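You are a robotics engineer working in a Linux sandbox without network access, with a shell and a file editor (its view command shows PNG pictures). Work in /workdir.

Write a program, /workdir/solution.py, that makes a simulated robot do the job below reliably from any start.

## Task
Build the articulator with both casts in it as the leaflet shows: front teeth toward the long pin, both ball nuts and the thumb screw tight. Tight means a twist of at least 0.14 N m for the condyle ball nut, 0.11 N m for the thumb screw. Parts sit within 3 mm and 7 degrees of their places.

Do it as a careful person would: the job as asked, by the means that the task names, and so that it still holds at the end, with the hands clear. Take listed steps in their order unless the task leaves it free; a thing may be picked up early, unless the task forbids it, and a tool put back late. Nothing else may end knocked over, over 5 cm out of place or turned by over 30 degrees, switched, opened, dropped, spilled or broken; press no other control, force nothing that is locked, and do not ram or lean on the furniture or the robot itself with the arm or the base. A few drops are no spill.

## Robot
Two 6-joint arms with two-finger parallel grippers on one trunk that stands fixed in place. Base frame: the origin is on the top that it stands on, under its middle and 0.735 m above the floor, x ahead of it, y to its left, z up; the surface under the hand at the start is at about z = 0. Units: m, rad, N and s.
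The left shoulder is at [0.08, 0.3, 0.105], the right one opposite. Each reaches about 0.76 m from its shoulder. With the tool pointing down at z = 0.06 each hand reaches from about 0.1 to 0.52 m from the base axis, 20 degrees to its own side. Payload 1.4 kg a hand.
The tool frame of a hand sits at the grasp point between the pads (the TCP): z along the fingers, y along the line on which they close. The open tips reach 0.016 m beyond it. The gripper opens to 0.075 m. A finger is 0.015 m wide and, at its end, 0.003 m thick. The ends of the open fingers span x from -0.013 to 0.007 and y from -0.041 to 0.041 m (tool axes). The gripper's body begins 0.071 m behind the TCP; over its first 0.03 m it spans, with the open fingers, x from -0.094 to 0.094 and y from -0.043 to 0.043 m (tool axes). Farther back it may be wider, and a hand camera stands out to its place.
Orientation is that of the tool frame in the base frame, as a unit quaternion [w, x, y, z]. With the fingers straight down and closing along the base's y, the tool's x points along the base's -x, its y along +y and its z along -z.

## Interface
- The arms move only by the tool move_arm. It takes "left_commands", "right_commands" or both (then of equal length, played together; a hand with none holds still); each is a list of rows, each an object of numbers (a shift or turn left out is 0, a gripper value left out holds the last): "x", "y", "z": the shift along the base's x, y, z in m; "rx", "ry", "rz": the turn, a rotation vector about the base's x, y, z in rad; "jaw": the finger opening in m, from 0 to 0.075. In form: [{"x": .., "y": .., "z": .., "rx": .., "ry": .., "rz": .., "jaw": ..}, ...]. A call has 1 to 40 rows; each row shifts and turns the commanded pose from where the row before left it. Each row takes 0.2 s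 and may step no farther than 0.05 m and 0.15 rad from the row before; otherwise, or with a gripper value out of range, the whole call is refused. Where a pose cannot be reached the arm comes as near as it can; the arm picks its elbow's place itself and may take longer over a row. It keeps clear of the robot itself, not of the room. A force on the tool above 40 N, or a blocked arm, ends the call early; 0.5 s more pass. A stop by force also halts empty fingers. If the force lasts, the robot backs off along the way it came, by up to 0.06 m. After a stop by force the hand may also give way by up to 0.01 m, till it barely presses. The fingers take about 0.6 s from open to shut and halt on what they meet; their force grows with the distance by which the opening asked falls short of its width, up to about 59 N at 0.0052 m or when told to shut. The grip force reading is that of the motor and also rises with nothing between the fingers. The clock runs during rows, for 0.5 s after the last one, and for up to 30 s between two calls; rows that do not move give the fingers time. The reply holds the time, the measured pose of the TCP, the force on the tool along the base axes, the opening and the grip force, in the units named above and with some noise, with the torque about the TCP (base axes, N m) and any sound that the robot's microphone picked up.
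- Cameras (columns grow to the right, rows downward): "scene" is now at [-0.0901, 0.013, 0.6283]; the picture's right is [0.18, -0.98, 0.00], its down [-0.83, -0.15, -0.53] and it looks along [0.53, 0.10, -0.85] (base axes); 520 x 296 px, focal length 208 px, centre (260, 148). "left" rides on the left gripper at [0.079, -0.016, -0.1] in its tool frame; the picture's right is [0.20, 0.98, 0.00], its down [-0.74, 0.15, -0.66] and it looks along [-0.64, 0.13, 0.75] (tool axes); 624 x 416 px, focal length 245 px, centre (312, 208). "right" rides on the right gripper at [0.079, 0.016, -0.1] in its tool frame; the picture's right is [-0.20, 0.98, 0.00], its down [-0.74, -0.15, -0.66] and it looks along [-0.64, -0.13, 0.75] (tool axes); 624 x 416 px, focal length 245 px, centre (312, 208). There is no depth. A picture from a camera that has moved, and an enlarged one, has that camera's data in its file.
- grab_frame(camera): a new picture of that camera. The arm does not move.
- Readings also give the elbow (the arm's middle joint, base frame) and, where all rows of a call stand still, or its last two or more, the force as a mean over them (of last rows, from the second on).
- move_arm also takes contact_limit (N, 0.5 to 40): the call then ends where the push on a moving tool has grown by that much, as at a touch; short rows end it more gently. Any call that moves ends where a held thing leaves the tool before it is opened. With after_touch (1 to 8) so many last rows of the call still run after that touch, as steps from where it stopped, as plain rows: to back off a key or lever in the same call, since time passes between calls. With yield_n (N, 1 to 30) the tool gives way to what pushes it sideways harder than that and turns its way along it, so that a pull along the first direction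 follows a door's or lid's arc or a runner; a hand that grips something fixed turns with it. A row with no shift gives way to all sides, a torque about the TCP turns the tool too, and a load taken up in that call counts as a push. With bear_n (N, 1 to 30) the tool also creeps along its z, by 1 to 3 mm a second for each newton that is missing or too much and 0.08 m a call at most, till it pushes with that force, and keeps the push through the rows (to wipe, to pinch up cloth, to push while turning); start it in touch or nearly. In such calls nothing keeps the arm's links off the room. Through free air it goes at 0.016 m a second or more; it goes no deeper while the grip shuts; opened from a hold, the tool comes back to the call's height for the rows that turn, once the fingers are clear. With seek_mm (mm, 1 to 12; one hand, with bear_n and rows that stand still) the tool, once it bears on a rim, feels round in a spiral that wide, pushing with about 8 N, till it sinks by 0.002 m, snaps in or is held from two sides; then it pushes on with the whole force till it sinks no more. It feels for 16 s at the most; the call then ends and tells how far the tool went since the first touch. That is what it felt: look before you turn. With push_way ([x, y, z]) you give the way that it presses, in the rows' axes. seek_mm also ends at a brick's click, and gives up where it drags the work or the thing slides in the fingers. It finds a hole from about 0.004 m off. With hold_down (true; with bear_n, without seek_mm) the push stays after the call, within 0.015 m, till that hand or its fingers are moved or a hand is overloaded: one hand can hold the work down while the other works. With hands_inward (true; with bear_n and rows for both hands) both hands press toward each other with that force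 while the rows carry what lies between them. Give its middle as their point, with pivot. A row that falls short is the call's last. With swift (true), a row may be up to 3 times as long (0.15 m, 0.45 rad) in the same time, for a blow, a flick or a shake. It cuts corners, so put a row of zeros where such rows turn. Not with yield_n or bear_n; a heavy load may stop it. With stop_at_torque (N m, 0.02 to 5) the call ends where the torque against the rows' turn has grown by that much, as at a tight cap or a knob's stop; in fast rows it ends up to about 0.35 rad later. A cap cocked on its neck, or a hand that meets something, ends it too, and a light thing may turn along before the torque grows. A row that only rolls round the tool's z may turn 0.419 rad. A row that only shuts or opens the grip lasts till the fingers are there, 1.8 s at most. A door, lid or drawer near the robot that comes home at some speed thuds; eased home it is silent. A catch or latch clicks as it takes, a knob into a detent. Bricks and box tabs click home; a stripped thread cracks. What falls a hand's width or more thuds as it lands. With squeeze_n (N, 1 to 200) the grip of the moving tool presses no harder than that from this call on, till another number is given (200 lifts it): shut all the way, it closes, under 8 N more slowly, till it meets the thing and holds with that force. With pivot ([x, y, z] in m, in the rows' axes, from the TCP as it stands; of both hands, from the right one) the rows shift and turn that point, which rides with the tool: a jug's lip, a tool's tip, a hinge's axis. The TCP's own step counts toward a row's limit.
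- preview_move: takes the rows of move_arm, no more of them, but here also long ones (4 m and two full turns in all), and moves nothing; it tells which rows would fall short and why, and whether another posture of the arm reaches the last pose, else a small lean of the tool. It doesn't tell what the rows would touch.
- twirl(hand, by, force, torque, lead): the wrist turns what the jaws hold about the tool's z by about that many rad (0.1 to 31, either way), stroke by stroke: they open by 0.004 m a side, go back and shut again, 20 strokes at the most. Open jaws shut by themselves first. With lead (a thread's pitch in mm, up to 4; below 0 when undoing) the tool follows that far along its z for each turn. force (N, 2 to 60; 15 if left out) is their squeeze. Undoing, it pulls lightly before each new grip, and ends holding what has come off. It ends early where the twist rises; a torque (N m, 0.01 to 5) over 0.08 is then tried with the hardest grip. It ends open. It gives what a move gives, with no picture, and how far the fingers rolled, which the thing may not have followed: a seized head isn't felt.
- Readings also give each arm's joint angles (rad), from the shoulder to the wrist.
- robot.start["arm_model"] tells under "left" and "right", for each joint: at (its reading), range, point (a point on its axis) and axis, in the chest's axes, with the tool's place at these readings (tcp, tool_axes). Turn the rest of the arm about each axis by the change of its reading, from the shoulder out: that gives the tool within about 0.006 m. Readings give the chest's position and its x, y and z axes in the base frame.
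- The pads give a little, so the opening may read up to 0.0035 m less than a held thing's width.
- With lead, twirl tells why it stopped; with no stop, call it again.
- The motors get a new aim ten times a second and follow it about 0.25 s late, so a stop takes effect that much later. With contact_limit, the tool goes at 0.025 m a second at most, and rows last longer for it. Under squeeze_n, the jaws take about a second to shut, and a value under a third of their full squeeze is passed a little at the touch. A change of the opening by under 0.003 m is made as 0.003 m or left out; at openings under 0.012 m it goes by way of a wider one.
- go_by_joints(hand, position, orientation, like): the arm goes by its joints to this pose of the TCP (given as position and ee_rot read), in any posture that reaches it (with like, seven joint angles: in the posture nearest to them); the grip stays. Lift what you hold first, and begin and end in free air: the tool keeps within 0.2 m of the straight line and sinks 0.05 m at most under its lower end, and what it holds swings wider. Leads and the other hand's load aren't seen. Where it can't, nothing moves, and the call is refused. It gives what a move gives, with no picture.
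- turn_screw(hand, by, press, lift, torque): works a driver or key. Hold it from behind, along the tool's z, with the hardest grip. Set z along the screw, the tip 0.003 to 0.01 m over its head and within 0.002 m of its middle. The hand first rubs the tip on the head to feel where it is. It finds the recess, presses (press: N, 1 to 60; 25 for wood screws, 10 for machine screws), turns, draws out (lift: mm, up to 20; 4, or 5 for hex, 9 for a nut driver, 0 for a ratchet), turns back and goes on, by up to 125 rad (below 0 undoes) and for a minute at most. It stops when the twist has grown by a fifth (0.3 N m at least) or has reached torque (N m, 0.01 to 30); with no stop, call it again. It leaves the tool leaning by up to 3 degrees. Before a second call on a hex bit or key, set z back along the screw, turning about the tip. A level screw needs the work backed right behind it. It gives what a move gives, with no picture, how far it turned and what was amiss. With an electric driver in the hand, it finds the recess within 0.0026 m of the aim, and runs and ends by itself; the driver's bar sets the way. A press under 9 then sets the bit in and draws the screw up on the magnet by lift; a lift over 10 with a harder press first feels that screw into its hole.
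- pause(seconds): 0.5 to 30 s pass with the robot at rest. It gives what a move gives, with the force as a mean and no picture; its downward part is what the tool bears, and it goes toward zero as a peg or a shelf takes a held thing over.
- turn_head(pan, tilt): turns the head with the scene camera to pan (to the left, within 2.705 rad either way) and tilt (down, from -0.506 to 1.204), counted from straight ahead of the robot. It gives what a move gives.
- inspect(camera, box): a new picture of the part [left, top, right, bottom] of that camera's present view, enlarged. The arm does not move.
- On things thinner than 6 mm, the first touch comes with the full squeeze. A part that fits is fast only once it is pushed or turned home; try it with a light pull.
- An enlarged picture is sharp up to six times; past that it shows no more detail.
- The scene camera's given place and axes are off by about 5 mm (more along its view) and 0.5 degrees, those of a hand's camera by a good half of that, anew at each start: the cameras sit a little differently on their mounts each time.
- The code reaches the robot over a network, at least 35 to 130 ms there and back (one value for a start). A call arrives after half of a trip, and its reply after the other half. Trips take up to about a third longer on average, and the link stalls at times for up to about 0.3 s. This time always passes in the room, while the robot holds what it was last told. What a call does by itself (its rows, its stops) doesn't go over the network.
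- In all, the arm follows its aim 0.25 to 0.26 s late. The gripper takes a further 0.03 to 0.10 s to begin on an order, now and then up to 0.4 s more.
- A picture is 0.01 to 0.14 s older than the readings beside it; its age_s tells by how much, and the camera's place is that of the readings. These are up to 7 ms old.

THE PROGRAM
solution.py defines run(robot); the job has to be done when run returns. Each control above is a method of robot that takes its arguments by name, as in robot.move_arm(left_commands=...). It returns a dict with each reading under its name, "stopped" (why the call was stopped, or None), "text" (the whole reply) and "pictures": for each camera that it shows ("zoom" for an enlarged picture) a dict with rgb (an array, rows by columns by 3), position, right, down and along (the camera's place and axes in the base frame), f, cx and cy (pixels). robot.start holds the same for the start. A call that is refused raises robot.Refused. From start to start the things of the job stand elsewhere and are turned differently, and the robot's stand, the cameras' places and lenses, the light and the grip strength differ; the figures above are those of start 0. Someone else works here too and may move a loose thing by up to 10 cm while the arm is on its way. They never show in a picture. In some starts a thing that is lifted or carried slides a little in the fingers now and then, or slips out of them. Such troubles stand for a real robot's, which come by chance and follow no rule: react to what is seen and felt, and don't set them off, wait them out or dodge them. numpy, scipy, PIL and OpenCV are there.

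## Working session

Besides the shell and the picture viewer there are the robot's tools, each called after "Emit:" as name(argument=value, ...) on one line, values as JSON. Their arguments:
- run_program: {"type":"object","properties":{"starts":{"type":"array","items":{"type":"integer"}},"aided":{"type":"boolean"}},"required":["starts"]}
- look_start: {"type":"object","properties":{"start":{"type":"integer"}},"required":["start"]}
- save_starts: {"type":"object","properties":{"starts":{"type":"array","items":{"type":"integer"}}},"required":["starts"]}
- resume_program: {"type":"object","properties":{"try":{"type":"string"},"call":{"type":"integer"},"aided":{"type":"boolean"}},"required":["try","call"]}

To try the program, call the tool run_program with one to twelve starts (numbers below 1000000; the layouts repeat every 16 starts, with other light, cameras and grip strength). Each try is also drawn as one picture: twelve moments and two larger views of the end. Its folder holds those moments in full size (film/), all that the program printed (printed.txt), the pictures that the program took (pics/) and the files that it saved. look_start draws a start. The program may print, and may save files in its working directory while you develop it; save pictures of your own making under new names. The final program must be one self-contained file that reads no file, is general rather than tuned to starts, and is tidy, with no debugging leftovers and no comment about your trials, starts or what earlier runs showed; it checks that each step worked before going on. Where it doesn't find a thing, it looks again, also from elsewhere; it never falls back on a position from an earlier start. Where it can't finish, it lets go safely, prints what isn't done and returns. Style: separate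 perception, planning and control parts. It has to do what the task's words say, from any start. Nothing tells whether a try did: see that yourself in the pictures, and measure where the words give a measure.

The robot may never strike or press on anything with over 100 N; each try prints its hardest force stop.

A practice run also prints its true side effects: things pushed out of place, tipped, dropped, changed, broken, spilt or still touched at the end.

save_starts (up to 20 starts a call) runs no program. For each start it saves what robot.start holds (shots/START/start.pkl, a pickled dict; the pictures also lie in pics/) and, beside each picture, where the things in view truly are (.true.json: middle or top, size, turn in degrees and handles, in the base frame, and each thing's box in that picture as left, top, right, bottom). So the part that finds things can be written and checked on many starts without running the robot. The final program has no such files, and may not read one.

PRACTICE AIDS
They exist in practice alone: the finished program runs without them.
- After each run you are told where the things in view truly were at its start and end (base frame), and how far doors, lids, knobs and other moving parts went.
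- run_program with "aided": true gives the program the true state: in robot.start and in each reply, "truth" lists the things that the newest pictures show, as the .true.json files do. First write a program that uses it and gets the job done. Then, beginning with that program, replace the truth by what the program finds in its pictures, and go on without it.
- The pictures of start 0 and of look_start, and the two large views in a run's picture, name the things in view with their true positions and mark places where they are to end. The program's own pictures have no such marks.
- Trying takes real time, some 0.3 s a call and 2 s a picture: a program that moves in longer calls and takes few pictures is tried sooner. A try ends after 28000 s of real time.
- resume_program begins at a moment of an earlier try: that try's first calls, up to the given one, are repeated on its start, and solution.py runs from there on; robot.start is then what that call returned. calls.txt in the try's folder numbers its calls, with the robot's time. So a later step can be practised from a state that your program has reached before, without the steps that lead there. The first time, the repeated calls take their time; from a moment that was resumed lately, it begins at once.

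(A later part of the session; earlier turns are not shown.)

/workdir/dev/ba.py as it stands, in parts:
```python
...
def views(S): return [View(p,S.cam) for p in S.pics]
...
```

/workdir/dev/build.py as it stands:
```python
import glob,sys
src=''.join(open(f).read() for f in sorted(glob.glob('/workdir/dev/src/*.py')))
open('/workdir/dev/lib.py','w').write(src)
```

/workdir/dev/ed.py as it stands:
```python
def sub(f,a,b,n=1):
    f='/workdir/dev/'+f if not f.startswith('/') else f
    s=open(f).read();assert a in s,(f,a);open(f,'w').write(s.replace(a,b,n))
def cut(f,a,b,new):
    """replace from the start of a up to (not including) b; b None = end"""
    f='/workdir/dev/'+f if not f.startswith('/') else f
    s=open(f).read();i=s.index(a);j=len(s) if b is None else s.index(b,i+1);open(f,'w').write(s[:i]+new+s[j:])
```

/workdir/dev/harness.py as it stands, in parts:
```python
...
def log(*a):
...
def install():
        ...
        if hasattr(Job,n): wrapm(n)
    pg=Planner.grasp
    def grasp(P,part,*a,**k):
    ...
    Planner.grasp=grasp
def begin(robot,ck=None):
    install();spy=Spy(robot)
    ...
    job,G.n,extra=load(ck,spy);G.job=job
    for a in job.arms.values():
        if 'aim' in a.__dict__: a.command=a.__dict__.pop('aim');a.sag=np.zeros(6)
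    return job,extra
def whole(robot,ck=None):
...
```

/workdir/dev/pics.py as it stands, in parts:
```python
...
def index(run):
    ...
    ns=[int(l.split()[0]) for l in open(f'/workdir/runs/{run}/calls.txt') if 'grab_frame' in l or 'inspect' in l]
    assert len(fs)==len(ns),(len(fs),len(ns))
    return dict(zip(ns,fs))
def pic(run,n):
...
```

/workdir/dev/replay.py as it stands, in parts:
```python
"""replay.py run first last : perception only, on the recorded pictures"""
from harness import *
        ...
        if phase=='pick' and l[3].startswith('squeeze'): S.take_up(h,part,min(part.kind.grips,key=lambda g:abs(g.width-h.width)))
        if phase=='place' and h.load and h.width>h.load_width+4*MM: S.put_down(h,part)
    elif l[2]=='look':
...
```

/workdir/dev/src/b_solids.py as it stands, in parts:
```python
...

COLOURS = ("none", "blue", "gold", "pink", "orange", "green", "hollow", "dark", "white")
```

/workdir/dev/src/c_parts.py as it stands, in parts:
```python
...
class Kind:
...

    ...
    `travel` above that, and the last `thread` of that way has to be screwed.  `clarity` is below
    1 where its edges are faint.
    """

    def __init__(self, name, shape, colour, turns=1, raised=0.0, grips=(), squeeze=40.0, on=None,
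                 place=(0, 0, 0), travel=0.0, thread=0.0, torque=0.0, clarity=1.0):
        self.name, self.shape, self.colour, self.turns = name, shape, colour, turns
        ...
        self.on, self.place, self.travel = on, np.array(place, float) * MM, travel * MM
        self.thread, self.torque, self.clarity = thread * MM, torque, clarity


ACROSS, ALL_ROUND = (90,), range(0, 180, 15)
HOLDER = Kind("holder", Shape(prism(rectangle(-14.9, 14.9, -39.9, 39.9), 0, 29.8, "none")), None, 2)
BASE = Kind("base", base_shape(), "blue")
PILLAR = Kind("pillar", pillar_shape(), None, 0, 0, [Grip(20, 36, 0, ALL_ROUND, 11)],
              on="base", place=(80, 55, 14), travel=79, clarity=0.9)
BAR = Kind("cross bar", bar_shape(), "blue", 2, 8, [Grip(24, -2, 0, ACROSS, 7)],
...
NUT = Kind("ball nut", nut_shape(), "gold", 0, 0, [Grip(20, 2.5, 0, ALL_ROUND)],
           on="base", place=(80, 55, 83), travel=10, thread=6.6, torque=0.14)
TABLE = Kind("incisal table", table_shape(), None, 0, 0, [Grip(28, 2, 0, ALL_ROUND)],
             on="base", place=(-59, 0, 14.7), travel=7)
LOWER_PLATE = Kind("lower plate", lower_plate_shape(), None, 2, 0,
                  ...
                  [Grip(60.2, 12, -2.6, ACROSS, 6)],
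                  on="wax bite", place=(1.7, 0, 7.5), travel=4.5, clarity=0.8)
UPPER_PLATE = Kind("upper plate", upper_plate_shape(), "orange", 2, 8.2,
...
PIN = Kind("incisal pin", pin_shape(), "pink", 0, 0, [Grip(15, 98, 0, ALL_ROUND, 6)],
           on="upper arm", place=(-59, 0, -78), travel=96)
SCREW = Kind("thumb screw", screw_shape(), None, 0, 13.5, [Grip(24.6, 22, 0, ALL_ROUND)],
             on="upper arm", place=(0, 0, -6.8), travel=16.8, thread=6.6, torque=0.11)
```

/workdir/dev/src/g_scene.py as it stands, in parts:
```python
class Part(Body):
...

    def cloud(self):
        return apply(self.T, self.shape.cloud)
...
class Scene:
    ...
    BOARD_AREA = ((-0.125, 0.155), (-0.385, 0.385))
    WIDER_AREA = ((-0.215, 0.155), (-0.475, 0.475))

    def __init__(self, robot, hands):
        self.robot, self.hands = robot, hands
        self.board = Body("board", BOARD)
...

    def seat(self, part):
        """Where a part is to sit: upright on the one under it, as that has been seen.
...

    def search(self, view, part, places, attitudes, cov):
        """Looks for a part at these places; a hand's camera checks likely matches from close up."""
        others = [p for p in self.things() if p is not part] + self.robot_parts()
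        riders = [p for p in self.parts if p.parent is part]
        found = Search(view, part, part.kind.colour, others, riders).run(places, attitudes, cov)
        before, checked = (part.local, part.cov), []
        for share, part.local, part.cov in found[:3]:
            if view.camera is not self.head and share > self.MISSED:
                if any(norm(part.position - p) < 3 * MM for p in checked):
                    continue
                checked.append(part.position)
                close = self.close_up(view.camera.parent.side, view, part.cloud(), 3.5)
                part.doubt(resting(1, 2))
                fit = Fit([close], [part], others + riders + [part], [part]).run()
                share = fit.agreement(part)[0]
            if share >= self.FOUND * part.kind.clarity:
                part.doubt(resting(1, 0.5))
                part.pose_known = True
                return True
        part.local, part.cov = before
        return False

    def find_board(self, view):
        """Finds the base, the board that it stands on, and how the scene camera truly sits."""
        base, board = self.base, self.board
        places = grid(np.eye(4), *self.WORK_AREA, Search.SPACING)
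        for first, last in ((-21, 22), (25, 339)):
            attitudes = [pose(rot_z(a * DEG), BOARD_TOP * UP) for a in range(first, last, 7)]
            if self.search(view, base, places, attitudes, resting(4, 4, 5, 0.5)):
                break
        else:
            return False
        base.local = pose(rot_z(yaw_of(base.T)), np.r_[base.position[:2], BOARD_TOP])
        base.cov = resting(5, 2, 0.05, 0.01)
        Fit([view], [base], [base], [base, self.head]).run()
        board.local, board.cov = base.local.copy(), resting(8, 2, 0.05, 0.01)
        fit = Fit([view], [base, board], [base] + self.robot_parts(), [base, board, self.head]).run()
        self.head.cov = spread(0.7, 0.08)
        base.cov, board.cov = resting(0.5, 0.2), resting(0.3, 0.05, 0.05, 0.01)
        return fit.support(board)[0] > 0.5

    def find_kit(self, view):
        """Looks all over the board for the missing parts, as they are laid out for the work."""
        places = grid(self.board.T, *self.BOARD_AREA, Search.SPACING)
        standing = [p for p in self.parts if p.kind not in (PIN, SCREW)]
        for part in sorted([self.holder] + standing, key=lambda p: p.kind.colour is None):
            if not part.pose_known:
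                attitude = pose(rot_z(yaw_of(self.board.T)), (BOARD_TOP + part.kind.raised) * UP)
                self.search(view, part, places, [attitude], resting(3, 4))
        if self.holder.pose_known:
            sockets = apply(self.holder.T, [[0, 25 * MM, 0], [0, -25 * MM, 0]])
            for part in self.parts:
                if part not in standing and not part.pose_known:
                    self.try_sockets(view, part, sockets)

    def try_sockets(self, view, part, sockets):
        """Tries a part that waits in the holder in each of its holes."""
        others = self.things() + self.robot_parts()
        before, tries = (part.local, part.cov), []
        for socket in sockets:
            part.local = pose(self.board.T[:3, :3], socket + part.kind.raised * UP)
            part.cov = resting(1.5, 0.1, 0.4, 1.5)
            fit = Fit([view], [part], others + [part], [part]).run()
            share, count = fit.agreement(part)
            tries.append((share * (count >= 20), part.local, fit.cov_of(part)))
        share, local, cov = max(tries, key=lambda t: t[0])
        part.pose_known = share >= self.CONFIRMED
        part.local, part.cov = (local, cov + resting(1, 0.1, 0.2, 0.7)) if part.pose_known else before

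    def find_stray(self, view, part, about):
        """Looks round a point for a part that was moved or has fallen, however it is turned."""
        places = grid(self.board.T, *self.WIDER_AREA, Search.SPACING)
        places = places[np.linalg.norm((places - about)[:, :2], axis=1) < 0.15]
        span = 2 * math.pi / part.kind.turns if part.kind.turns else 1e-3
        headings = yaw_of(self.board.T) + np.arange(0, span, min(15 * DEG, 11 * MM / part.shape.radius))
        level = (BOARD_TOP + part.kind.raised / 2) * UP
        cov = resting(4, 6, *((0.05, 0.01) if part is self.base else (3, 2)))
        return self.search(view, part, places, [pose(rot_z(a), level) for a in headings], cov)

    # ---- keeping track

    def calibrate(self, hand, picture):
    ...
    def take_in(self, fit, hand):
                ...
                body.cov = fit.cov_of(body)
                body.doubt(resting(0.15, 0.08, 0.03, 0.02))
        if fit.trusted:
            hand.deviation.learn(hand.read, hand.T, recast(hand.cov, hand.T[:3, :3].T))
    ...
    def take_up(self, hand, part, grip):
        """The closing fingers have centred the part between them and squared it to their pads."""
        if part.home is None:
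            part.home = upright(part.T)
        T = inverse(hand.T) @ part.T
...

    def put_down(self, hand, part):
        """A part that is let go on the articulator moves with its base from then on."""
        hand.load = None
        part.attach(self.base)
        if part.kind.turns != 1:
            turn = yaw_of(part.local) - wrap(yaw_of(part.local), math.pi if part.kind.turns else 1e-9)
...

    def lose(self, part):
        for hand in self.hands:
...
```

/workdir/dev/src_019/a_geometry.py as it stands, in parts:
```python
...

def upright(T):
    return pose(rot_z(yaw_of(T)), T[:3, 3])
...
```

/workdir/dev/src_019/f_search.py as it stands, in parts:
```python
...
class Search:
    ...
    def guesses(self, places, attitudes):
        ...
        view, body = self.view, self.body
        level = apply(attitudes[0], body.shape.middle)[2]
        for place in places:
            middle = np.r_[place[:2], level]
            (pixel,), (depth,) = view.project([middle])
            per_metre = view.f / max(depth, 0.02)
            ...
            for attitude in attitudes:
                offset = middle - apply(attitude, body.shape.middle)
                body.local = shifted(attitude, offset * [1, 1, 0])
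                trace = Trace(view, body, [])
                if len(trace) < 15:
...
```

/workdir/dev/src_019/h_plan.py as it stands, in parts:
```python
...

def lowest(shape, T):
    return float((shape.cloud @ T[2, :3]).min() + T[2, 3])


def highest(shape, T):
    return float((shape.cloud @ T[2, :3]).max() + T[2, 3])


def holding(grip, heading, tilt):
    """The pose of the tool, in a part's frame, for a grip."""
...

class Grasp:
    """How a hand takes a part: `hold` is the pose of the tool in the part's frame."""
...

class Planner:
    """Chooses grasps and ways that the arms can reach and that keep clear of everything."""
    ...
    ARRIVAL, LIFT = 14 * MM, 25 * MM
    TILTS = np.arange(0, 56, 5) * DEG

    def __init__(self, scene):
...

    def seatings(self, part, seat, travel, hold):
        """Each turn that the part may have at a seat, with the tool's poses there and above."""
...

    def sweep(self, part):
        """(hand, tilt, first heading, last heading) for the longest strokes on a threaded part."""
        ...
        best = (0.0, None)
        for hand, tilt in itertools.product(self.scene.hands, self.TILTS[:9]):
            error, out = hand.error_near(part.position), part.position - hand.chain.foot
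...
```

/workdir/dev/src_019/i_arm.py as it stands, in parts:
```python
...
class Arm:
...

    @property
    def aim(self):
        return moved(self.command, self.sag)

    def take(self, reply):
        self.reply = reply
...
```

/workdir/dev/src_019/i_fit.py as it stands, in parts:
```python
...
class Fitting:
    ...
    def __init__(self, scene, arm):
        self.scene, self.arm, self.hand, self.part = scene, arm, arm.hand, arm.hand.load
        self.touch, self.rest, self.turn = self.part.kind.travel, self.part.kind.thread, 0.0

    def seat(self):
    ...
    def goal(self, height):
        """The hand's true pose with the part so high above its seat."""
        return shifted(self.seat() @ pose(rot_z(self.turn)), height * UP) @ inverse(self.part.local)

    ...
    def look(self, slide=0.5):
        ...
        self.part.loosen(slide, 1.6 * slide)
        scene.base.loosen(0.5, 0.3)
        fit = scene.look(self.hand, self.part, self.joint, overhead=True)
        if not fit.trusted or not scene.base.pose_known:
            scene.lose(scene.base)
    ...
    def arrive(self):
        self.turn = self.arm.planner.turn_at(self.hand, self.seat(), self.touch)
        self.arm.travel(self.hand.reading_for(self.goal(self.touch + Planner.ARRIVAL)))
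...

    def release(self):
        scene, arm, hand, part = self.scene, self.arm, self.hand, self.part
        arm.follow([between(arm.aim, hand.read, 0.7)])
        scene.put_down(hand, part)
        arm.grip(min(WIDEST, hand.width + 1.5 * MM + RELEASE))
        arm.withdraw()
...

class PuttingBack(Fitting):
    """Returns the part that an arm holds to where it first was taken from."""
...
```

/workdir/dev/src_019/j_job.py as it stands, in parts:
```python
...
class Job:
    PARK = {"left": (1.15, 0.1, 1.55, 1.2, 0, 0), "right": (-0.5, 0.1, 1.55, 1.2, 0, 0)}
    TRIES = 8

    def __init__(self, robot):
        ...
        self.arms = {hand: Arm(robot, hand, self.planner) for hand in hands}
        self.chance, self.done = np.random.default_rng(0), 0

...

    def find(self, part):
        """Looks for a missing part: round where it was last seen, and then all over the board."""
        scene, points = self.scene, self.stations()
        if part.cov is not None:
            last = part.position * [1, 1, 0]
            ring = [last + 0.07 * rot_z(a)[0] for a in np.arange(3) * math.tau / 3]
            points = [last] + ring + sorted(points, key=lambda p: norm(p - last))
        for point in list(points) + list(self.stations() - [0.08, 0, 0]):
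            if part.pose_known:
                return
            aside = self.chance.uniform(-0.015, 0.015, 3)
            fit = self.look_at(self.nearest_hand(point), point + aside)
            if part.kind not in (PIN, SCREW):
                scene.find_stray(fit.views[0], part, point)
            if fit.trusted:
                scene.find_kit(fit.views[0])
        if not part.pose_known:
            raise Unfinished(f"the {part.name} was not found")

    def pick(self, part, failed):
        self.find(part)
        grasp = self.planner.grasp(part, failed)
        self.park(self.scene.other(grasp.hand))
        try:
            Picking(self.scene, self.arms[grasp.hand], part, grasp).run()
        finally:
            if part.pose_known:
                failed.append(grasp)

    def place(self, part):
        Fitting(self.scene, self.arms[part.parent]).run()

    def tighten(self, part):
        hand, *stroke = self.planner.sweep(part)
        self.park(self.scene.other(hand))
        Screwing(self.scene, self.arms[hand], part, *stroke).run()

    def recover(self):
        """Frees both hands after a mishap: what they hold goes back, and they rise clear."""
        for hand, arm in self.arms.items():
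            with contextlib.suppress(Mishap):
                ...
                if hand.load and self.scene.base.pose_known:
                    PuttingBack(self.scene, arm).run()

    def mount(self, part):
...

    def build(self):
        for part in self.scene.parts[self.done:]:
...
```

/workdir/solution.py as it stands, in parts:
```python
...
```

```bash
cd /workdir/dev; export OMP_NUM_THREADS=1 OPENBLAS_NUM_THREADS=1; cat > /tmp/e.py <<'E'
import sys; sys.path.insert(0,'/workdir/dev')
from ed import *
f='src/a_geometry.py'
sub(f,'''def upright(T):''','''def stands(T):
    return lean_of(T) < 35 * DEG


def upright(T):''')
f='src/b_solids.py'
sub(f,'''COLOURS = (''','''def lowest(shape, T):
    return float((shape.corners @ T[2, :3]).min() + T[2, 3])


def highest(shape, T):
    return float((shape.corners @ T[2, :3]).max() + T[2, 3])


COLOURS = (''')
f='src/c_parts.py'
sub(f,'''    1 where its edges are faint.
''','''    1 where its edges are faint.  `tips` are the angles from upright, in degrees, at which it can
    come to rest on a level top.
''')
sub(f,'torque=0.0, clarity=1.0):','torque=0.0, clarity=1.0, tips=(0,)):')
sub(f,'''thread * MM, torque, clarity
''','''thread * MM, torque, clarity
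        self.tips = np.array(tips) * DEG

    def lying(self, tip, heading, point=(0, 0, 0)):
        """Its pose at rest on a level top, with its middle over a point of that top."""
        T = pose(rot_z(heading) @ rot_y(tip))
        return shifted(T, point - np.r_[apply(T, self.shape.middle)[:2], lowest(self.shape, T)])
''')
sub(f,'travel=79, clarity=0.9)','travel=79, clarity=0.9, tips=(0, 90))')
sub(f,'thread=6.6, torque=0.14)','thread=6.6, torque=0.14, tips=(0, 90))')
sub(f,'14.7), travel=7)','14.7), travel=7, tips=(0, 90))')
sub(f,'travel=4.5, clarity=0.8)','travel=4.5, clarity=0.9)')
sub(f,'travel=96)','travel=96, tips=(88,))')
sub(f,'thread=6.6, torque=0.11)','thread=6.6, torque=0.11,\n             tips=(90, 67, 180))')
f='src/f_search.py'
sub(f,'''        level = apply(attitudes[0], body.shape.middle)[2]
        for place in places:
''','''        for place in places:
            level = place[2] + apply(attitudes[0], body.shape.middle)[2]
''')
sub(f,'''                offset = middle - apply(attitude, body.shape.middle)
                body.local = shifted(attitude, offset * [1, 1, 0])
''','''                body.local = shifted(attitude, middle - apply(attitude, body.shape.middle))
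''')
f='src/g_scene.py'
sub(f,'''    def cloud(self):''','''    @property
    def middle(self):
        return apply(self.T, self.shape.middle)

    def cloud(self):''')
sub(f,'''    def seat(self, part):''','''    def floor(self, point, border=0.0):
        """The height of the top under a point: the board's, or beyond a border the bench's."""
        flat = apply(inverse(self.board.T), point)[:2]
        return BOARD_TOP * bool(((BOARD.low[:2] - border < flat) & (flat < BOARD.high[:2] + border)).all())

    def seat(self, part):''')
cut(f,'    def search(self','    def find_board','''    def search(self, view, part, places, attitudes, cov):
        """Looks for a part in these attitudes round these places."""
        others = [p for p in self.things() if p is not part] + self.robot_parts()
        riders = [p for p in self.parts if p.parent is part]
        found = Search(view, part, part.kind.colour, others, riders).run(places, attitudes, cov)
        return self.accept(view, part, found, others + riders, self.FOUND * part.kind.clarity)

    def try_poses(self, view, part, poses, cov, enough):
        """Looks for a part at just these poses."""
        others = self.things() + self.robot_parts()
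        before, found = (part.local, part.cov), []
        for part.local in poses:
            part.cov = cov
            fit = Fit([view], [part], others + [part], [part]).run()
            share, count = fit.agreement(part)
            found.append((share * (count >= 20), part.local, fit.cov_of(part)))
        part.local, part.cov = before
        return self.accept(view, part, sorted(found, key=lambda f: -f[0]), others, enough)

    def accept(self, view, part, found, others, enough):
        """Takes the first match that is good enough; a hand's camera checks it from close up."""
        before, checked = (part.local, part.cov), []
        for share, part.local, part.cov in found[:3]:
            if view.camera is not self.head and share > self.MISSED:
                if any(norm(part.position - p) < 3 * MM for p in checked):
                    continue
                checked.append(part.position)
                close = self.close_up(view.camera.parent.side, view, part.cloud(), 3.5)
                part.doubt(resting(1, 2))
                share = Fit([close], [part], others + [part], [part]).run().agreement(part)[0]
            if share >= enough:
                part.doubt(resting(1, 0.5, 0.4, 0.4))
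                part.pose_known = True
                return True
        part.local, part.cov = before
        return False

''')
sub(f,'base.cov, board.cov = resting(0.5, 0.2), resting(0.3, 0.05, 0.05, 0.01)','base.cov, board.cov = resting(0.5, 0.2, 0.05, 0.01), resting(0.3, 0.05, 0.05, 0.01)')
cut(f,'    def find_kit','    # ---- keeping track','''    def find_kit(self, view):
        """Looks all over the board for the missing parts, as they are laid out for the work."""
        places = grid(self.board.T, *self.BOARD_AREA, Search.SPACING)
        standing = [p for p in self.parts if 0 in p.kind.tips]
        square = self.board.T[:3, :3]
        for part in sorted([self.holder] + standing, key=lambda p: p.kind.colour is None):
            if not part.pose_known:
                self.search(view, part, places, [pose(square, part.kind.raised * UP)], resting(3, 4))
        for part in self.parts:
            if self.holder.pose_known and part not in standing and not part.pose_known:
                self.try_poses(view, part, self.sockets(part), resting(1.5, 0.1, 0.4, 1.5),
                               self.CONFIRMED)

    def sockets(self, part):
        """The poses that a part has in the holder's two holes."""
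        return [upright(self.holder.T) @ pose(None, [0, y * MM, part.kind.raised]) for y in (25, -25)]

    def find_at_seat(self, view, part):
        """Looks for a part on its seat, and on the way down to it."""
        heights = np.arange(part.kind.thread, part.kind.travel + 3 * MM, 7 * MM)
        poses = [shifted(self.seat(part), h * UP) for h in heights]
        if self.try_poses(view, part, poses, resting(3, 4, 3, 4), self.FOUND * part.kind.clarity):
            self.add_to_base(part)
        return part.pose_known

    def find_stray(self, view, part, about):
        """Looks round a point for a part that was moved or has fallen, however it lies."""
        kind, edge = part.kind, Search.SPACING / 2
        places = [np.r_[p[:2], z] for p in grid(self.board.T, *self.WIDER_AREA, Search.SPACING)
                  for z in {self.floor(p, edge), self.floor(p, -edge)}]
        for thing, tops in ((self.base, self.BASE_TOPS), (self.holder, self.HOLDER_TOPS)):
            if thing.pose_known and part.home is not None:
                places += list(apply(thing.T, np.multiply(tops, MM)))
        places = np.array([p for p in places if norm((p - about)[:2]) < 0.15])
        cov = resting(4, 6, *((0.05, 0.01) if part is self.base else (3, 2)))
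        for tip in kind.tips if len(places) else ():
            turns = kind.turns if math.sin(tip) < 0.1 else 1
            headings = yaw_of(self.board.T) + np.arange(
                0, math.tau / turns if turns else 1e-3, min(15 * DEG, 11 * MM / part.shape.radius))
            level = (0 if tip else part.shape.low[2] + kind.raised / 2) * UP
            if self.search(view, part, places, [kind.lying(tip, a, level) for a in headings], cov):
                return True
        return False

''')
sub(f,'''    WIDER_AREA = ((-0.215, 0.155), (-0.475, 0.475))
''','''    WIDER_AREA = ((-0.215, 0.155), (-0.475, 0.475))
    BASE_TOPS = ((-50, 0, 14), (0, 0, 14), (45, 0, 14), (80, -30, 14), (80, 30, 14))
    HOLDER_TOPS = ((0, -20, 29.8), (0, 20, 29.8))
''')
sub(f,'''                body.doubt(resting(0.15, 0.08, 0.03, 0.02))
''','''                body.loosen(*((0.15, 0.08) if body.parent is None else (0.04, 0.04)))
''')
cut(f,'    def put_down','    def lose','''    def add_to_base(self, part):
        """A part on the articulator moves with its base."""
        part.attach(self.base)
        if part.kind.turns != 1:
            turn = yaw_of(part.local) - wrap(yaw_of(part.local), math.pi if part.kind.turns else 1e-9)
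            part.local = part.local @ pose(rot_z(-turn))
        part.cov = spread(1.0, 1.0)

''')
f='src/h_plan.py'
cut(f,'def lowest','def holding','')
cut(f,'class Grasp','class Planner','''def holds(part, T, floor):
    """Lists of (cost, grip, pose of the tool in the part's frame) for a part at T, one a tilt."""
    if stands(T):
        for grip, tilt in itertools.product(part.kind.grips, np.arange(0, 56, 5) * DEG):
            rise = np.clip(floor + 1.5 * MM - apply(T, [grip.x, 0, grip.z])[2], 0, grip.depth)
            yield [(grip.cost(tilt), grip, shifted(holding(grip, heading, tilt), rise * UP))
                   for heading in grip.headings]
        return
    grip = part.kind.grips[0]
    pinch = apply(T, [0, 0, grip.z + grip.depth])
    tips = max(lowest(part.shape, T) + 1.5 * MM, pinch[2] - 8 * MM)
    across = Grip(grip.width / MM, tips / MM, depth=(pinch[2] - tips) / MM)
    headings = grip.headings if T[2, 2] < -0.8 else np.array([0, math.pi])
    for tilt in np.arange(-40, 46, 5) * DEG:
        tools = [holding(across, heading, tilt) for heading in math.atan2(-T[0, 1], T[1, 1]) + headings]
        yield [(abs(tilt), grip, inverse(T) @ shifted(tool, pinch * [1, 1, 0])) for tool in tools]


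class Grasp:
    """How a hand takes a part: `hold` is the pose of the tool in the part's frame."""

    def __init__(self, hand, grip, hold, play):
        self.hand, self.grip, self.hold = hand, grip, hold
        self.opening = min(WIDEST, grip.width + play)

    def likeness(self, other):
        angle = norm(difference(self.hold, other.hold)[3:])
        return (self.hand is other.hand) * max(0.0, 1 - angle / (35 * DEG))


class Berth:
    """A pose in which a part is to be left, coming straight down from `travel` above it.

    It may be let go leaning by any of `leans`, if it settles from there by itself.
    """

    def __init__(self, T, travel, leans=(0.0,)):
        self.T, self.travel, self.leans = T, travel, leans


''')
sub(f,'''    TILTS = np.arange(0, 56, 5) * DEG
''','')
sub(f,'self.TILTS[:9]','np.arange(0, 41, 5) * DEG')
cut(f,'    def seatings','    def sweep','''    def landings(self, part, berth, hold):
        """(cost, pose of the part in the berth's frame, poses of the tool there and above)."""
        kind, floor = part.kind, self.scene.floor(berth.T[:3, 3])
        turns = np.arange(kind.turns) * math.pi if kind.turns else kind.grips[0].headings
        for turn, lean in itertools.product(turns, berth.leans):
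            T = berth.T @ pose(rot_z(turn))
            closing = (T @ hold)[:3, 1]
            if abs(closing[2]) > 0.14 and not stands(T):
                continue
            T = turned(T, lean * closing, apply(T, part.shape.middle))
            T = shifted(T, (lowest(part.shape, berth.T) - lowest(part.shape, T)) * UP)
            drop = max(0.0, floor - lowest(FINGERS[1], T @ hold))
            if drop < 4 * MM:
                T = shifted(T, drop * UP)
                above = shifted(T @ hold, (berth.travel + self.ARRIVAL) * UP)
                yield 4 * abs(lean) + drop / (2 * MM), inverse(berth.T) @ T, [T @ hold, above]

    def options(self, hand, part, start, berth):
        """(cost, grasp, poses at the start, poses at the berth) of the grasps within reach."""
        errors = [hand.error_near(T[:3, 3]) for T in (start, berth.T)]
        lift = max(self.LIFT, self.headroom(apply(start, part.shape.cloud), part))
        for group in holds(part, start, self.scene.floor(start[:3, 3], 30 * MM)):
            picks = []
            for cost, grip, hold in group:
                poses = [start @ hold, shifted(start @ hold, lift * UP)]
                picks.append((cost + self.strain(hand, errors[0], poses), grip, hold, poses))
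            for pick_cost, grip, hold, pick in sorted(picks, key=lambda p: p[0])[:9]:
                if pick_cost == math.inf:
                    break
                for cost, _, place in self.landings(part, berth, hold):
                    cost += pick_cost + self.strain(hand, errors[1], place)
                    if cost < math.inf:
                        yield cost, Grasp(hand, grip, hold, 14 * MM), pick, place
                        yield cost + 2, Grasp(hand, grip, hold, 7 * MM), pick, place

    def grasp(self, part, start, berth, failed=()):
        """The best grasp that takes a part from a pose to a berth, unlike the failed ones, if any."""
        options = [(cost + sum(grasp.likeness(f) for f in failed), grasp, pick, place)
                   for hand in self.scene.hands
                   for cost, grasp, pick, place in self.options(hand, part, start, berth)]
        things, known = self.standing(part), {}

        def crowding(grasp, poses, width):
            key = (grasp.hand.side, poses[0].round(5).tobytes(), width)
            if key not in known:
                known[key] = self.crowding(grasp.hand, poses, width, things)
            return known[key]

        best = (math.inf, None)
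        for cost, grasp, pick, place in sorted(options, key=lambda o: o[0]):
            if cost >= best[0]:
                break
            cost += crowding(grasp, pick, grasp.opening)
            if cost < best[0]:
                cost += crowding(grasp, place, grasp.grip.width + RELEASE)
            best = min(best, (cost, grasp), key=lambda b: b[0])
        return best[1]

    def landing(self, hand, berth):
        """The best pose in a berth's frame for the hand's load, as that lies in the fingers now."""
        error, things = hand.error_near(berth.T[:3, 3]), self.standing(hand.load)
        best = (math.inf, None)
        for cost, T, poses in self.landings(hand.load, berth, inverse(hand.load.local)):
            cost += self.strain(hand, error, poses, 0.0)
            if cost < best[0]:
                cost += self.crowding(hand, poses, hand.width + RELEASE, things, -1.5 * MM)
            best = min(best, (cost, T), key=lambda b: b[0])
        if best[1] is None:
            raise Mishap(f"the {hand.load.name} lies badly in the fingers")
        return best[1]

    def spots(self, part, count=3):
        """Points of the board with room for a part, preferably near it and well within reach."""
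        scene = self.scene
        points = grid(scene.board.T, (-0.09, 0.09), (-0.33, 0.33), 15 * MM)
        taken = [t.cloud() for t in scene.things() if t is not part]
        taken += [apply(p.home, p.shape.cloud) for p in scene.parts
                  if p.home is not None and p.kind.raised]
        room = cdist(points[:, :2], np.concatenate(taken)[:, :2]).min(1) - part.shape.radius
        reach = cdist(points[:, :2], [h.chain.foot[:2] for h in scene.hands]).min(1)
        cost = (np.linalg.norm(points - part.middle, axis=1) + 10 * np.maximum(0, 30 * MM - room)
                + 3 * np.abs(reach - 0.33))
        for _ in range(count):
            best = points[np.argmin(cost)]
            cost[np.linalg.norm(points - best, axis=1) < 70 * MM] = math.inf
            yield best

    def berths(self, part):
        """Where a part can wait: where it came from, else on free spots, upright or lying."""
        scene, kind, homes = self.scene, part.kind, []
        if part.home is not None and 0 not in kind.tips:
            homes = sorted(scene.sockets(part), key=lambda T: norm((T - part.home)[:3, 3]))[:1]
        elif part.home is not None:
            homes = [part.home]
        for T in homes:
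            if all(gap(part.shape, T, t.shape, t.T, MM) > 0 for t in scene.things()
                   if t not in (part, scene.holder)):
                walls = self.headroom(apply(T, part.shape.cloud), part) - 10 * MM
                yield Berth(T, max(walls, 4 * MM))
        squat = part.shape.high[2] < 35 * MM and not kind.turns
        leans = np.array([0, 12, -12, 24, -24] if squat else [0]) * DEG
        for tip, spot in itertools.product([t for t in kind.tips if t == 0 or abs(t - 1.55) < 0.1],
                                           self.spots(part)):
            count = 8 if tip else 5 if kind.turns else 1
            for heading in np.array([0, 45, -45, 90, -90, 135, -135, 180])[:count] * DEG:
                level = (0 if tip else part.shape.low[2]) * UP
                yield Berth(kind.lying(tip, yaw_of(scene.board.T) + heading, spot + level), 4 * MM, leans)

    def next_move(self, part, failed):
        """A grasp that takes a part to its seat; or else one to a berth on the way, and that berth."""
        seat = Berth(self.scene.seat(part), part.kind.travel)
        if stands(part.T) and (grasp := self.grasp(part, part.T, seat, failed)):
            return grasp, None
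        good = []
        for berth in self.berths(part):
            onward = [seat] if stands(berth.T) else good[:2]
            if any(self.grasp(part, berth.T, b) for b in onward):
                good += [berth] if stands(berth.T) else []
                if grasp := self.grasp(part, part.T, berth, failed):
                    return grasp, berth
        raise Unfinished(f"no hand can bring the {part.name} to its place")

''')
sub('src/g_scene.py','''        if part.home is None:
            part.home''','''        if part.home is None and stands(part.T):
            part.home''')
f='src/i_fit.py'
sub(f,'''        self.touch, self.rest, self.turn = self.part.kind.travel, self.part.kind.thread, 0.0
''','''        self.touch, self.rest, self.landing = self.part.kind.travel, self.part.kind.thread, None
''')
sub(f,'self.seat() @ pose(rot_z(self.turn))','self.seat() @ self.landing')
sub(f,'self.turn = self.arm.planner.turn_at(self.hand, self.seat(), self.touch)','self.landing = self.arm.planner.landing(self.hand, Berth(self.seat(), self.touch))')
sub(f,'''        scene.base.loosen(0.5, 0.3)
''','''        scene.base.loosen(0.5, 0.3)
        scene.named(self.part.kind.on).loosen(0.2, 0.3)
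''')
sub(f,'''    def release(self):''','''    def hand_over(self):
        self.scene.add_to_base(self.part)

    def release(self):''')
sub(f,'''        scene.put_down(hand, part)
''','''        hand.load = None
        self.hand_over()
''')
cut(f,'class PuttingBack',None,'''class SettingDown(Fitting):
    """Leaves the part that an arm holds at a berth, away from the articulator."""

    def __init__(self, scene, arm, berth):
        super().__init__(scene, arm)
        self.berth, self.touch, self.rest = berth, berth.travel, 0.0

    def seat(self):
        return self.berth.T

    def height(self):
        return lowest(self.part.shape, self.part.T) - lowest(self.part.shape, self.seat() @ self.landing)

    def hand_over(self):
        self.part.parent, self.part.local = None, self.seat() @ upright(self.landing)
        if not self.part.kind.turns:
            self.part.local = self.seat()
        self.part.cov = spread(3.0, 3.0)

    def run(self):
        self.arrive()
        self.lower()
        self.release()
''')
f='src/i_arm.py'
open('/workdir/dev/'+f,'a').write('''
    def unload(self):
        """Lowers the load, as it lies in the fingers, onto whatever is under it, and lets go."""
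        hand, scene = self.hand, self.planner.scene
        pieces = hand.fingers + [hand.wrist, hand.load]
        fall = min(lowest(b.shape, b.T) for b in pieces) - scene.floor(hand.load.middle)
        things = self.planner.standing(hand.load)
        way = [shifted(hand.T, -down * UP) for down in np.linspace(0, fall, 2 + int(abs(fall) / (2 * MM)))]
        goal = next((T for T in way if self.planner.room(hand, T, hand.width, things, hand.load) < MM),
                    way[-1])
        scene.lose(hand.load)
        with contextlib.suppress(Mishap):
            self.move(goal, 4 * MM)
        self.grip(min(WIDEST, hand.width + RELEASE))
''')
f='src/j_job.py'
cut(f,'    def find(self','    def place(','''    def find(self, part):
        """Looks for a missing thing: round where it was last seen, and then all over the board."""
        scene, points = self.scene, list(self.stations())
        if part.cov is not None:
            last = part.middle * [1, 1, 0]
            ring = [last + 0.07 * rot_z(a)[0] for a in np.arange(3) * math.tau / 3]
            points = [last] + ring + sorted(points, key=lambda p: norm(p - last))
        for point in points + list(self.stations() - [0.08, 0, 0]):
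            if part.pose_known:
                break
            aside = self.chance.uniform(-0.015, 0.015, 3)
            fit = self.look_at(self.nearest_hand(point), point + aside)
            if part.home is None or not scene.find_at_seat(fit.views[0], part):
                scene.find_stray(fit.views[0], part, point)
            if fit.trusted:
                scene.find_kit(fit.views[0])

    def take_stock(self, part):
        """Finds the base and the part at all costs; other missing things get one search each."""
        scene = self.scene
        for thing in [scene.base, scene.holder, part] + scene.parts:
            needed = thing in (scene.base, part)
            if not thing.pose_known and (needed or thing not in self.sought):
                self.find(thing)
                self.sought.add(thing)
            if needed and not thing.pose_known:
                raise Unfinished(f"the {thing.name} was not found")

    def pick(self, part, failed):
        """Takes a part up; if it cannot go to its seat from there, sets it down better for that."""
        grasp, berth = self.planner.next_move(part, failed)
        arm = self.arms[grasp.hand]
        self.park(self.scene.other(grasp.hand))
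        try:
            Picking(self.scene, arm, part, grasp).run()
        finally:
            if part.pose_known:
                failed.append(grasp)
        if berth:
            SettingDown(self.scene, arm, berth).run()

''')
sub(f,'self.chance, self.done = np.random.default_rng(0), 0','self.chance, self.sought, self.done = np.random.default_rng(0), set(), 0')
sub(f,'TRIES = 8','TRIES = 10')
cut(f,'    def recover','    def build','''    def put_back(self, arm):
        """Sets a hand's load down at the first berth that works; failing that, where it is."""
        for berth in self.planner.berths(arm.hand.load):
            with contextlib.suppress(Mishap):
                arm.withdraw()
                SettingDown(self.scene, arm, berth).run()
            if not arm.hand.load:
                return
        arm.unload()
        arm.withdraw(2 * Planner.LIFT)

    def recover(self):
        """Frees both hands after a mishap: what they hold goes back, and they rise clear."""
        for hand, arm in self.arms.items():
            with contextlib.suppress(Mishap):
                if not hand.load and arm.reply[hand.side + "_grip_force"] > 3:
                    arm.grip(min(WIDEST, hand.width + RELEASE))
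                arm.withdraw()
                if hand.load and self.scene.base.pose_known:
                    self.put_back(arm)

    def loose_bearer(self, part):
        """The part under this one, if that has left its place and bears nothing else."""
        scene = self.scene
        bearer = scene.named(part.kind.on)
        if bearer is scene.parts[scene.parts.index(part) - 1] and not scene.is_seated(bearer):
            return bearer
        return None

    def mount(self, part):
        """Fits one part, and tightens it if it has a thread; tries again after a mishap."""
        scene, failed = self.scene, []
        for _ in range(self.TRIES):
            try:
                self.take_stock(part)
                if bearer := self.loose_bearer(part):
                    if part.parent is scene.base:
                        self.pick(part, failed)
                    if part.parent in self.arms:
                        self.put_back(self.arms[part.parent])
                    self.mount(bearer)
                if not scene.is_seated(part) and part.parent not in self.arms:
                    self.pick(part, failed)
                if part.parent in self.arms:
                    self.place(part)
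                if scene.is_seated(part) and not self.loose_bearer(part):
                    if part.kind.thread and not part.tight:
                        self.tighten(part)
                    return
            except Mishap as mishap:
                print(f"Trying again: {mishap}.")
                self.recover()
        raise Unfinished(f"the {part.name} could not be fitted")

''')
sub(f,'''                    PuttingBack(self.scene, arm).run()
                arm.withdraw()''','''                    self.put_back(arm)
                arm.withdraw()''')
f='harness.py'
cut(f,'    pg=Planner.grasp','def begin','''    pg=Planner.next_move
    def next_move(P,part,*a,**k):
        t=time.process_time();g,b=pg(P,part,*a,**k)
        log('  grasp',g.hand.side,f'tilt {math.acos(-g.hold[2,2])/DEG:.0f} heading {yaw_of(part.T@g.hold@pose(DOWN))/DEG:.0f} width {g.grip.width*1e3:.0f}/{g.opening*1e3:.0f}',*(['via',V(b.T[:3,3]*1e3,0),V(b.T[:3,2])] if b else []),f'{time.process_time()-t:.0f}s')
        return g,b
    Planner.next_move=next_move
''')
cut(f,"    for a in job.arms.values():","    return job,extra","""    job.__dict__.setdefault('sought',set())
    for h in job.scene.hands: h.camera.housing=h.links
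""")
sub('replay.py','S.put_down(h,part)','h.load=None;S.add_to_base(part)')
E
python3 /tmp/e.py && python3 build.py; cat > t_lie.py <<'E'
from harness import *
import glob
run=sys.argv[1];rng=np.random.default_rng(int(run[-2:]))
L=[l.split() for l in open(f'/workdir/runs/{run}/log.txt') if 'checkpoint pick' in l]
for name in sys.argv[2:]:
    n=[int(l[0]) for l in L if l[-1]==name][0]
    J,_,(p,_)=load(f'/workdir/runs/{run}/ck/{n:04d}.pkl');p.home=upright(p.T);mid=p.middle*[1,1,0]+8*MM*UP;out=[]
    t=time.time();J.planner.next_move(p,[]);out.append(f'plain {time.time()-t:.0f}s')
    for a in np.arange(0,360,60)+rng.uniform(0,60):
        tip=rng.choice([t for t in p.kind.tips if t]or[0])
        for k in range(50):
            p.local=p.kind.lying(tip,a*DEG,mid+rng.uniform(-1,1,3)*[1,1,0]*(.04+.002*k)+(0 if tip else p.shape.low[2])*UP)
            if min(gap(p.shape,p.T,s,T,.02) for s,T,_ in J.planner.standing(p))>6*MM: break
        t=time.time()
        try:
            g,b=J.planner.next_move(p,[]);r=g.hand.side[0]+('seat' if b is None else 'up' if stands(b.T) else 'lie')
        except Unfinished: r='NONE'
        out.append(f'{tip/DEG:.0f}/{a:.0f}:{r} {time.time()-t:.0f}s')
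    print(run[-2:],name,V(mid*1e3,0),*out,sep='; ',flush=True)
E
timeout 550 python3 t_lie.py 019_start39 pillar nut pin screw arm > /tmp/a.txt 2>&1 & timeout 550 python3 t_lie.py 019_start42 pillar table pin screw cast; wait; cat /tmp/a.txt
```

```text
42; pillar; [151 508 8]; plain 1s; 90/46:llie 6s; 90/106:llie 6s; 90/166:NONE 18s; 90/226:lup 1s; 90/286:llie 6s; 90/346:llie 7s
42; table; [269 -102 8]; plain 2s; 90/58:lup 7s; 90/118:rup 6s; 90/178:rup 7s; 90/238:rup 6s; 90/298:rlie 17s; 90/358:rlie 15s
42; pin; [292 -211 8]; plain 1s; 88/50:rup 1s; 88/110:rup 1s; 88/170:rup 1s; 88/230:rup 1s; 88/290:rup 1s; 88/350:rup 1s
42; screw; [281 -162 8]; plain 1s; 90/17:rlie 3s; 67/77:rlie 3s; 180/137:rlie 4s; 180/197:rlie 4s; 90/257:NONE 17s; 180/317:rlie 4s
42; cast; [282 314 8]; plain 0s; 0/18:lseat 0s; 0/78:lseat 0s; 0/138:lseat 0s; 0/198:lseat 0s; 0/258:lup 0s; 0/318:lup 0s
39; pillar; [352 388 8]; plain 1s; 90/30:llie 7s; 90/90:llie 7s; 90/150:lup 1s; 90/210:lup 1s; 90/270:llie 8s; 90/330:llie 6s
39; nut; [429 303 8]; plain 1s; 90/15:llie 8s; 90/75:llie 10s; 90/135:lup 2s; 90/195:lup 2s; 90/255:lup 3s; 90/315:llie 9s
39; pin; [211 -331 8]; plain 1s; 88/44:rlie 4s; 88/104:llie 4s; 88/164:rlie 4s; 88/224:rlie 4s; 88/284:rlie 4s; 88/344:NONE 6s
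39; screw; [220 -280 8]; plain 1s; 90/34:lup 1s; 90/94:rlie 2s; 90/154:rup 1s; 67/214:rlie 2s; 90/274:llie 3s; 90/334:rlie 2s
39; arm; [356 -300 8]; plain 0s; 0/53:rseat 0s; 0/113:rup 0s; 0/173:rup 1s; 0/233:rseat 0s; 0/293:rseat 0s; 0/353:rseat 0s
```

```bash
cd /workdir/dev; export OMP_NUM_THREADS=1 OPENBLAS_NUM_THREADS=1; cat > /tmp/e.py <<'E'
import sys; sys.path.insert(0,'/workdir/dev')
from ed import *
f='src/h_plan.py'
cut(f,'    def next_move','    def sweep','''    def next_move(self, part, failed):
        """A grasp that takes a part to its seat; or else one to a berth on the way, and that berth."""
        onward = [Berth(self.scene.seat(part), part.kind.travel)]
        if stands(part.T) and (grasp := self.grasp(part, part.T, onward[0], failed)):
            return grasp, None
        berths = list(self.berths(part))
        for moves_left in (1, 2, 3):
            nearer = []
            for berth in (b for b in berths if stands(b.T) or moves_left > 1):
                if any(self.grasp(part, berth.T, b) for b in onward[:3]):
                    nearer.append(berth)
                    if grasp := self.grasp(part, part.T, berth, failed):
                        return grasp, berth
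            onward, berths = nearer, [b for b in berths if b not in nearer]
        raise Unfinished(f"no hand can bring the {part.name} to its place")

''')
open('/workdir/dev/harness.py','a').write('''
def topple(robot,ck,tilt=40,shift=(0,0,0),yaw=0):
    J,(p,)=begin(robot,ck);S=J.scene;h=p.parent;arm=J.arms[h]
    try:
        arm.move(shifted(h.T,np.array(shift)*MM*[1,1,0]))
        T=turned(h.T,yaw*DEG*UP,h.position);T=turned(T,T[:3,1]*-tilt*DEG,h.position);arm.move(shifted(T,shift[2]*MM*UP))
        S.lose(p);arm.grip(.05);J.robot.pause(seconds=3);J.recover();J.mount(p)
    except Exception:
        log(traceback.format_exc()[-1500:]);print(traceback.format_exc()[-300:])
''')
E
python3 /tmp/e.py && python3 build.py; grep 'checkpoint place' ../runs/019_start39/log.txt | awk '{printf "%s %s; ",$1,$NF}'; echo; grep -h ' grasp ' ../runs/019_start39/log.txt | awk '{printf "%s %s %s %s; ",$1,$4,$6,$8}'; cat > sol.sh <<'E'
#!/bin/bash
printf "import sys; sys.path.insert(0,'/workdir/dev')\nfrom harness import *\ndef run(robot): $1\n" > /workdir/solution.py
E
chmod +x sol.sh
```

```text
42 pillar; 110 pillar; 159 bar; 212 nut; 394 nut; 595 table; 633 plate; 688 cast; 736 bite; 773 cast; 814 plate; 870 arm; 914 pin; 976 screw; 
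24 left 30 16; 94 left 25 4; 145 left 35 80; 197 left 25 -3; 379 left 20 3; 579 right 0 17; 618 left 0 80; 668 left 20 -100; 722 left 20 -100; 756 left 10 -100; 797 right 20 -10; 855 right 25 -10; 899 right 30 -40; 962 right 20 -40; 
```

```bash
cd /workdir/dev; ./sol.sh "topple(robot,'/workdir/runs/019_start39/ck/0042.pkl',-45,(0,0,-10),0)"
```

```text
(no output)
```

Emit:
resume_program(try="019_start39", call=42)

```text
start 39: the program ran to its end; ended at 94 s after 29 calls; force stops 0; side effects: none; picture: runs/020_start39/film.png
truly, at the start (base frame, m): pillar middle [0.348, 0.393, 0.038], turned -100.0 degrees; pillar middle [0.338, 0.339, 0.038], turned -100.0 degrees; cross bar middle [0.517, 0.288, 0.021], turned -100.0 degrees; incisal table middle [0.231, -0.216, 0.014], turned -100.0 degrees; lower mounting plate middle [0.326, 0.27, 0.015], turned -100.0 degrees; lower cast middle [0.397, 0.166, 0.025], turned -100.0 degrees; wax bite middle [0.486, 0.151, 0.014], turned -100.0 degrees; upper cast middle [0.302, 0.173, 0.029], turned -100.0 degrees; upper mounting plate middle [0.459, -0.149, 0.021], turned -100.0 degrees; upper arm middle [0.357, -0.294, 0.025], turned -100.0 degrees; incisal pin middle [0.213, -0.325, 0.064], turned -100.0 degrees; condyle ball nut middle [0.434, 0.363, 0.023], turned -100.0 degrees; condyle ball nut middle [0.424, 0.309, 0.023], turned -100.0 degrees; thumb screw middle [0.221, -0.275, 0.038], turned -100.0 degrees; articulator base middle [0.364, 0.02, 0.055], turned -100.0 degrees; articulator work board middle [0.368, 0.019, 0.019], turned -100.0 degrees
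truly, at the end (base frame, m): pillar middle [0.347, 0.36, 0.017], turned 103.0 degrees; pillar middle [0.338, 0.338, 0.038], turned -99.0 degrees; cross bar middle [0.517, 0.288, 0.021], turned -100.0 degrees; incisal table middle [0.231, -0.216, 0.014], turned -100.0 degrees; lower mounting plate middle [0.326, 0.27, 0.015], turned -100.0 degrees; lower cast middle [0.397, 0.166, 0.025], turned -100.0 degrees; wax bite middle [0.486, 0.151, 0.014], turned -100.0 degrees; upper cast middle [0.302, 0.173, 0.029], turned -100.0 degrees; upper mounting plate middle [0.459, -0.149, 0.021], turned -100.0 degrees; upper arm middle [0.357, -0.294, 0.025], turned -100.0 degrees; incisal pin middle [0.213, -0.325, 0.064], turned -100.0 degrees; condyle ball nut middle [0.434, 0.363, 0.023], turned -100.0 degrees; condyle ball nut middle [0.424, 0.309, 0.023], turned -100.0 degrees; thumb screw middle [0.221, -0.275, 0.038], turned -100.0 degrees; articulator base middle [0.364, 0.02, 0.055], turned -100.0 degrees
e 110, in next_move
    t=time.process_time();g,b=pg(P,part,*a,**k)
                              ~~^^^^^^^^^^^^^^^
  File "/workdir/dev/lib.py", line 1824, in next_move
    raise Unfinished(f"no hand can bring the {part.name} to its place")
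lib.Unfinished: no hand can bring the pillar to its place
```

```bash
cd /workdir; grep -v -E '   m ' runs/020_start39/log.txt | cut -c1-130 | head -70
```

```text
46 71s    pause seconds=3 [.1 -1.0 -.8 .1 -.6 -.1] F [-2 -1 -1] T 0.0 w 50.0 0  
46 71s == checkpoint recover 
50 76s   look l 1 0.91 [-.9 1.1 -.1]  
51 76s   search pillar 41 1 False  0s
52 76s   search pillar 41 24 False  1s
54 76s   search pillar 126 1 False  0s
56 81s   look l 1 0.90 [-.5 -1.0 .5]  
58 81s   search pillar 41 1 False  0s
58 81s   search pillar 41 24 False  1s
60 81s   search pillar 126 1 False  0s
62 86s   look l 1 0.90 [.1 .2 .2]  
62 86s   search pillar 41 1 False  0s
64 86s   search pillar 41 24 False  1s
66 86s   search pillar 126 1 False  0s
68 92s   look l 1 0.89 [-.2 .2 .2]  
70 92s   search pillar 32 1 False  0s
71 92s   search pillar 32 24 True [379 361 19] 1s
71 92s == checkpoint pick pillar
71 92s Traceback (most recent call last):
  File "/workdir/dev/harness.py", line 140, in topple
    S.lose(p);arm.grip(.05);J.robot.pause(seconds=3);J.recover();J.mount(p)
                                                                 ~~~~~~~^^^
  File "/workdir/dev/lib.py", line 2451, in mount
    self.pick(part, failed)
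    ~~~~~~~~~^^^^^^^^^^^^^^
  File "/workdir/dev/harness.py", line 100, in g
    r=f(J,*a,**k)
  File "/workdir/dev/lib.py", line 2390, in pick
    grasp, berth = self.planner.next_move(part, failed)
                   ~~~~~~~~~~~~~~~~~~~~~~^^^^^^^^^^^^^^
  File "/workdir/dev/harness.py", line 110, in next_move
    t=time.process_time();g,b=pg(P,part,*a,**k)
                              ~~^^^^^^^^^^^^^^^
  File "/workdir/dev/lib.py", line 1824, in next_move
    raise Unfinished(f"no hand can bring the {part.name} to its place")
lib.Unfinished: no hand can bring the pillar to its place
```

```bash
cd /workdir/dev; cat > shw.py <<'E'
"""shw.py run cols scale n... : raw pictures by call number"""
import sys;sys.path.insert(0,'/workdir/dev')
from pics import *
from sheet import sheet
run=sys.argv[1];ns=[int(a) for a in sys.argv[4:]]
sheet([(((pic(run,n)['rgb']/255.)**.75)*255).astype(np.uint8)[::-1,::-1] for n in ns],'/tmp/o.jpg',int(sys.argv[2]),float(sys.argv[3]),ns)
E
python3 - <<'E'
import sys; sys.path.insert(0,'/workdir/dev')
from ed import *
sub('pics.py',"""[3:]
""","""
    fs=[f for f in fs if not os.path.basename(f).startswith('000_')]
""")
sub('pics.py',"""    assert len(fs)==len(ns),(len(fs),len(ns))
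    return dict(zip(ns,fs))""","""    return dict(zip(ns[::-1],fs[::-1]))""")
E
python3 shw.py 020_start39 3 1 50 52 56 64 68 71
```

```text
(no output)
```

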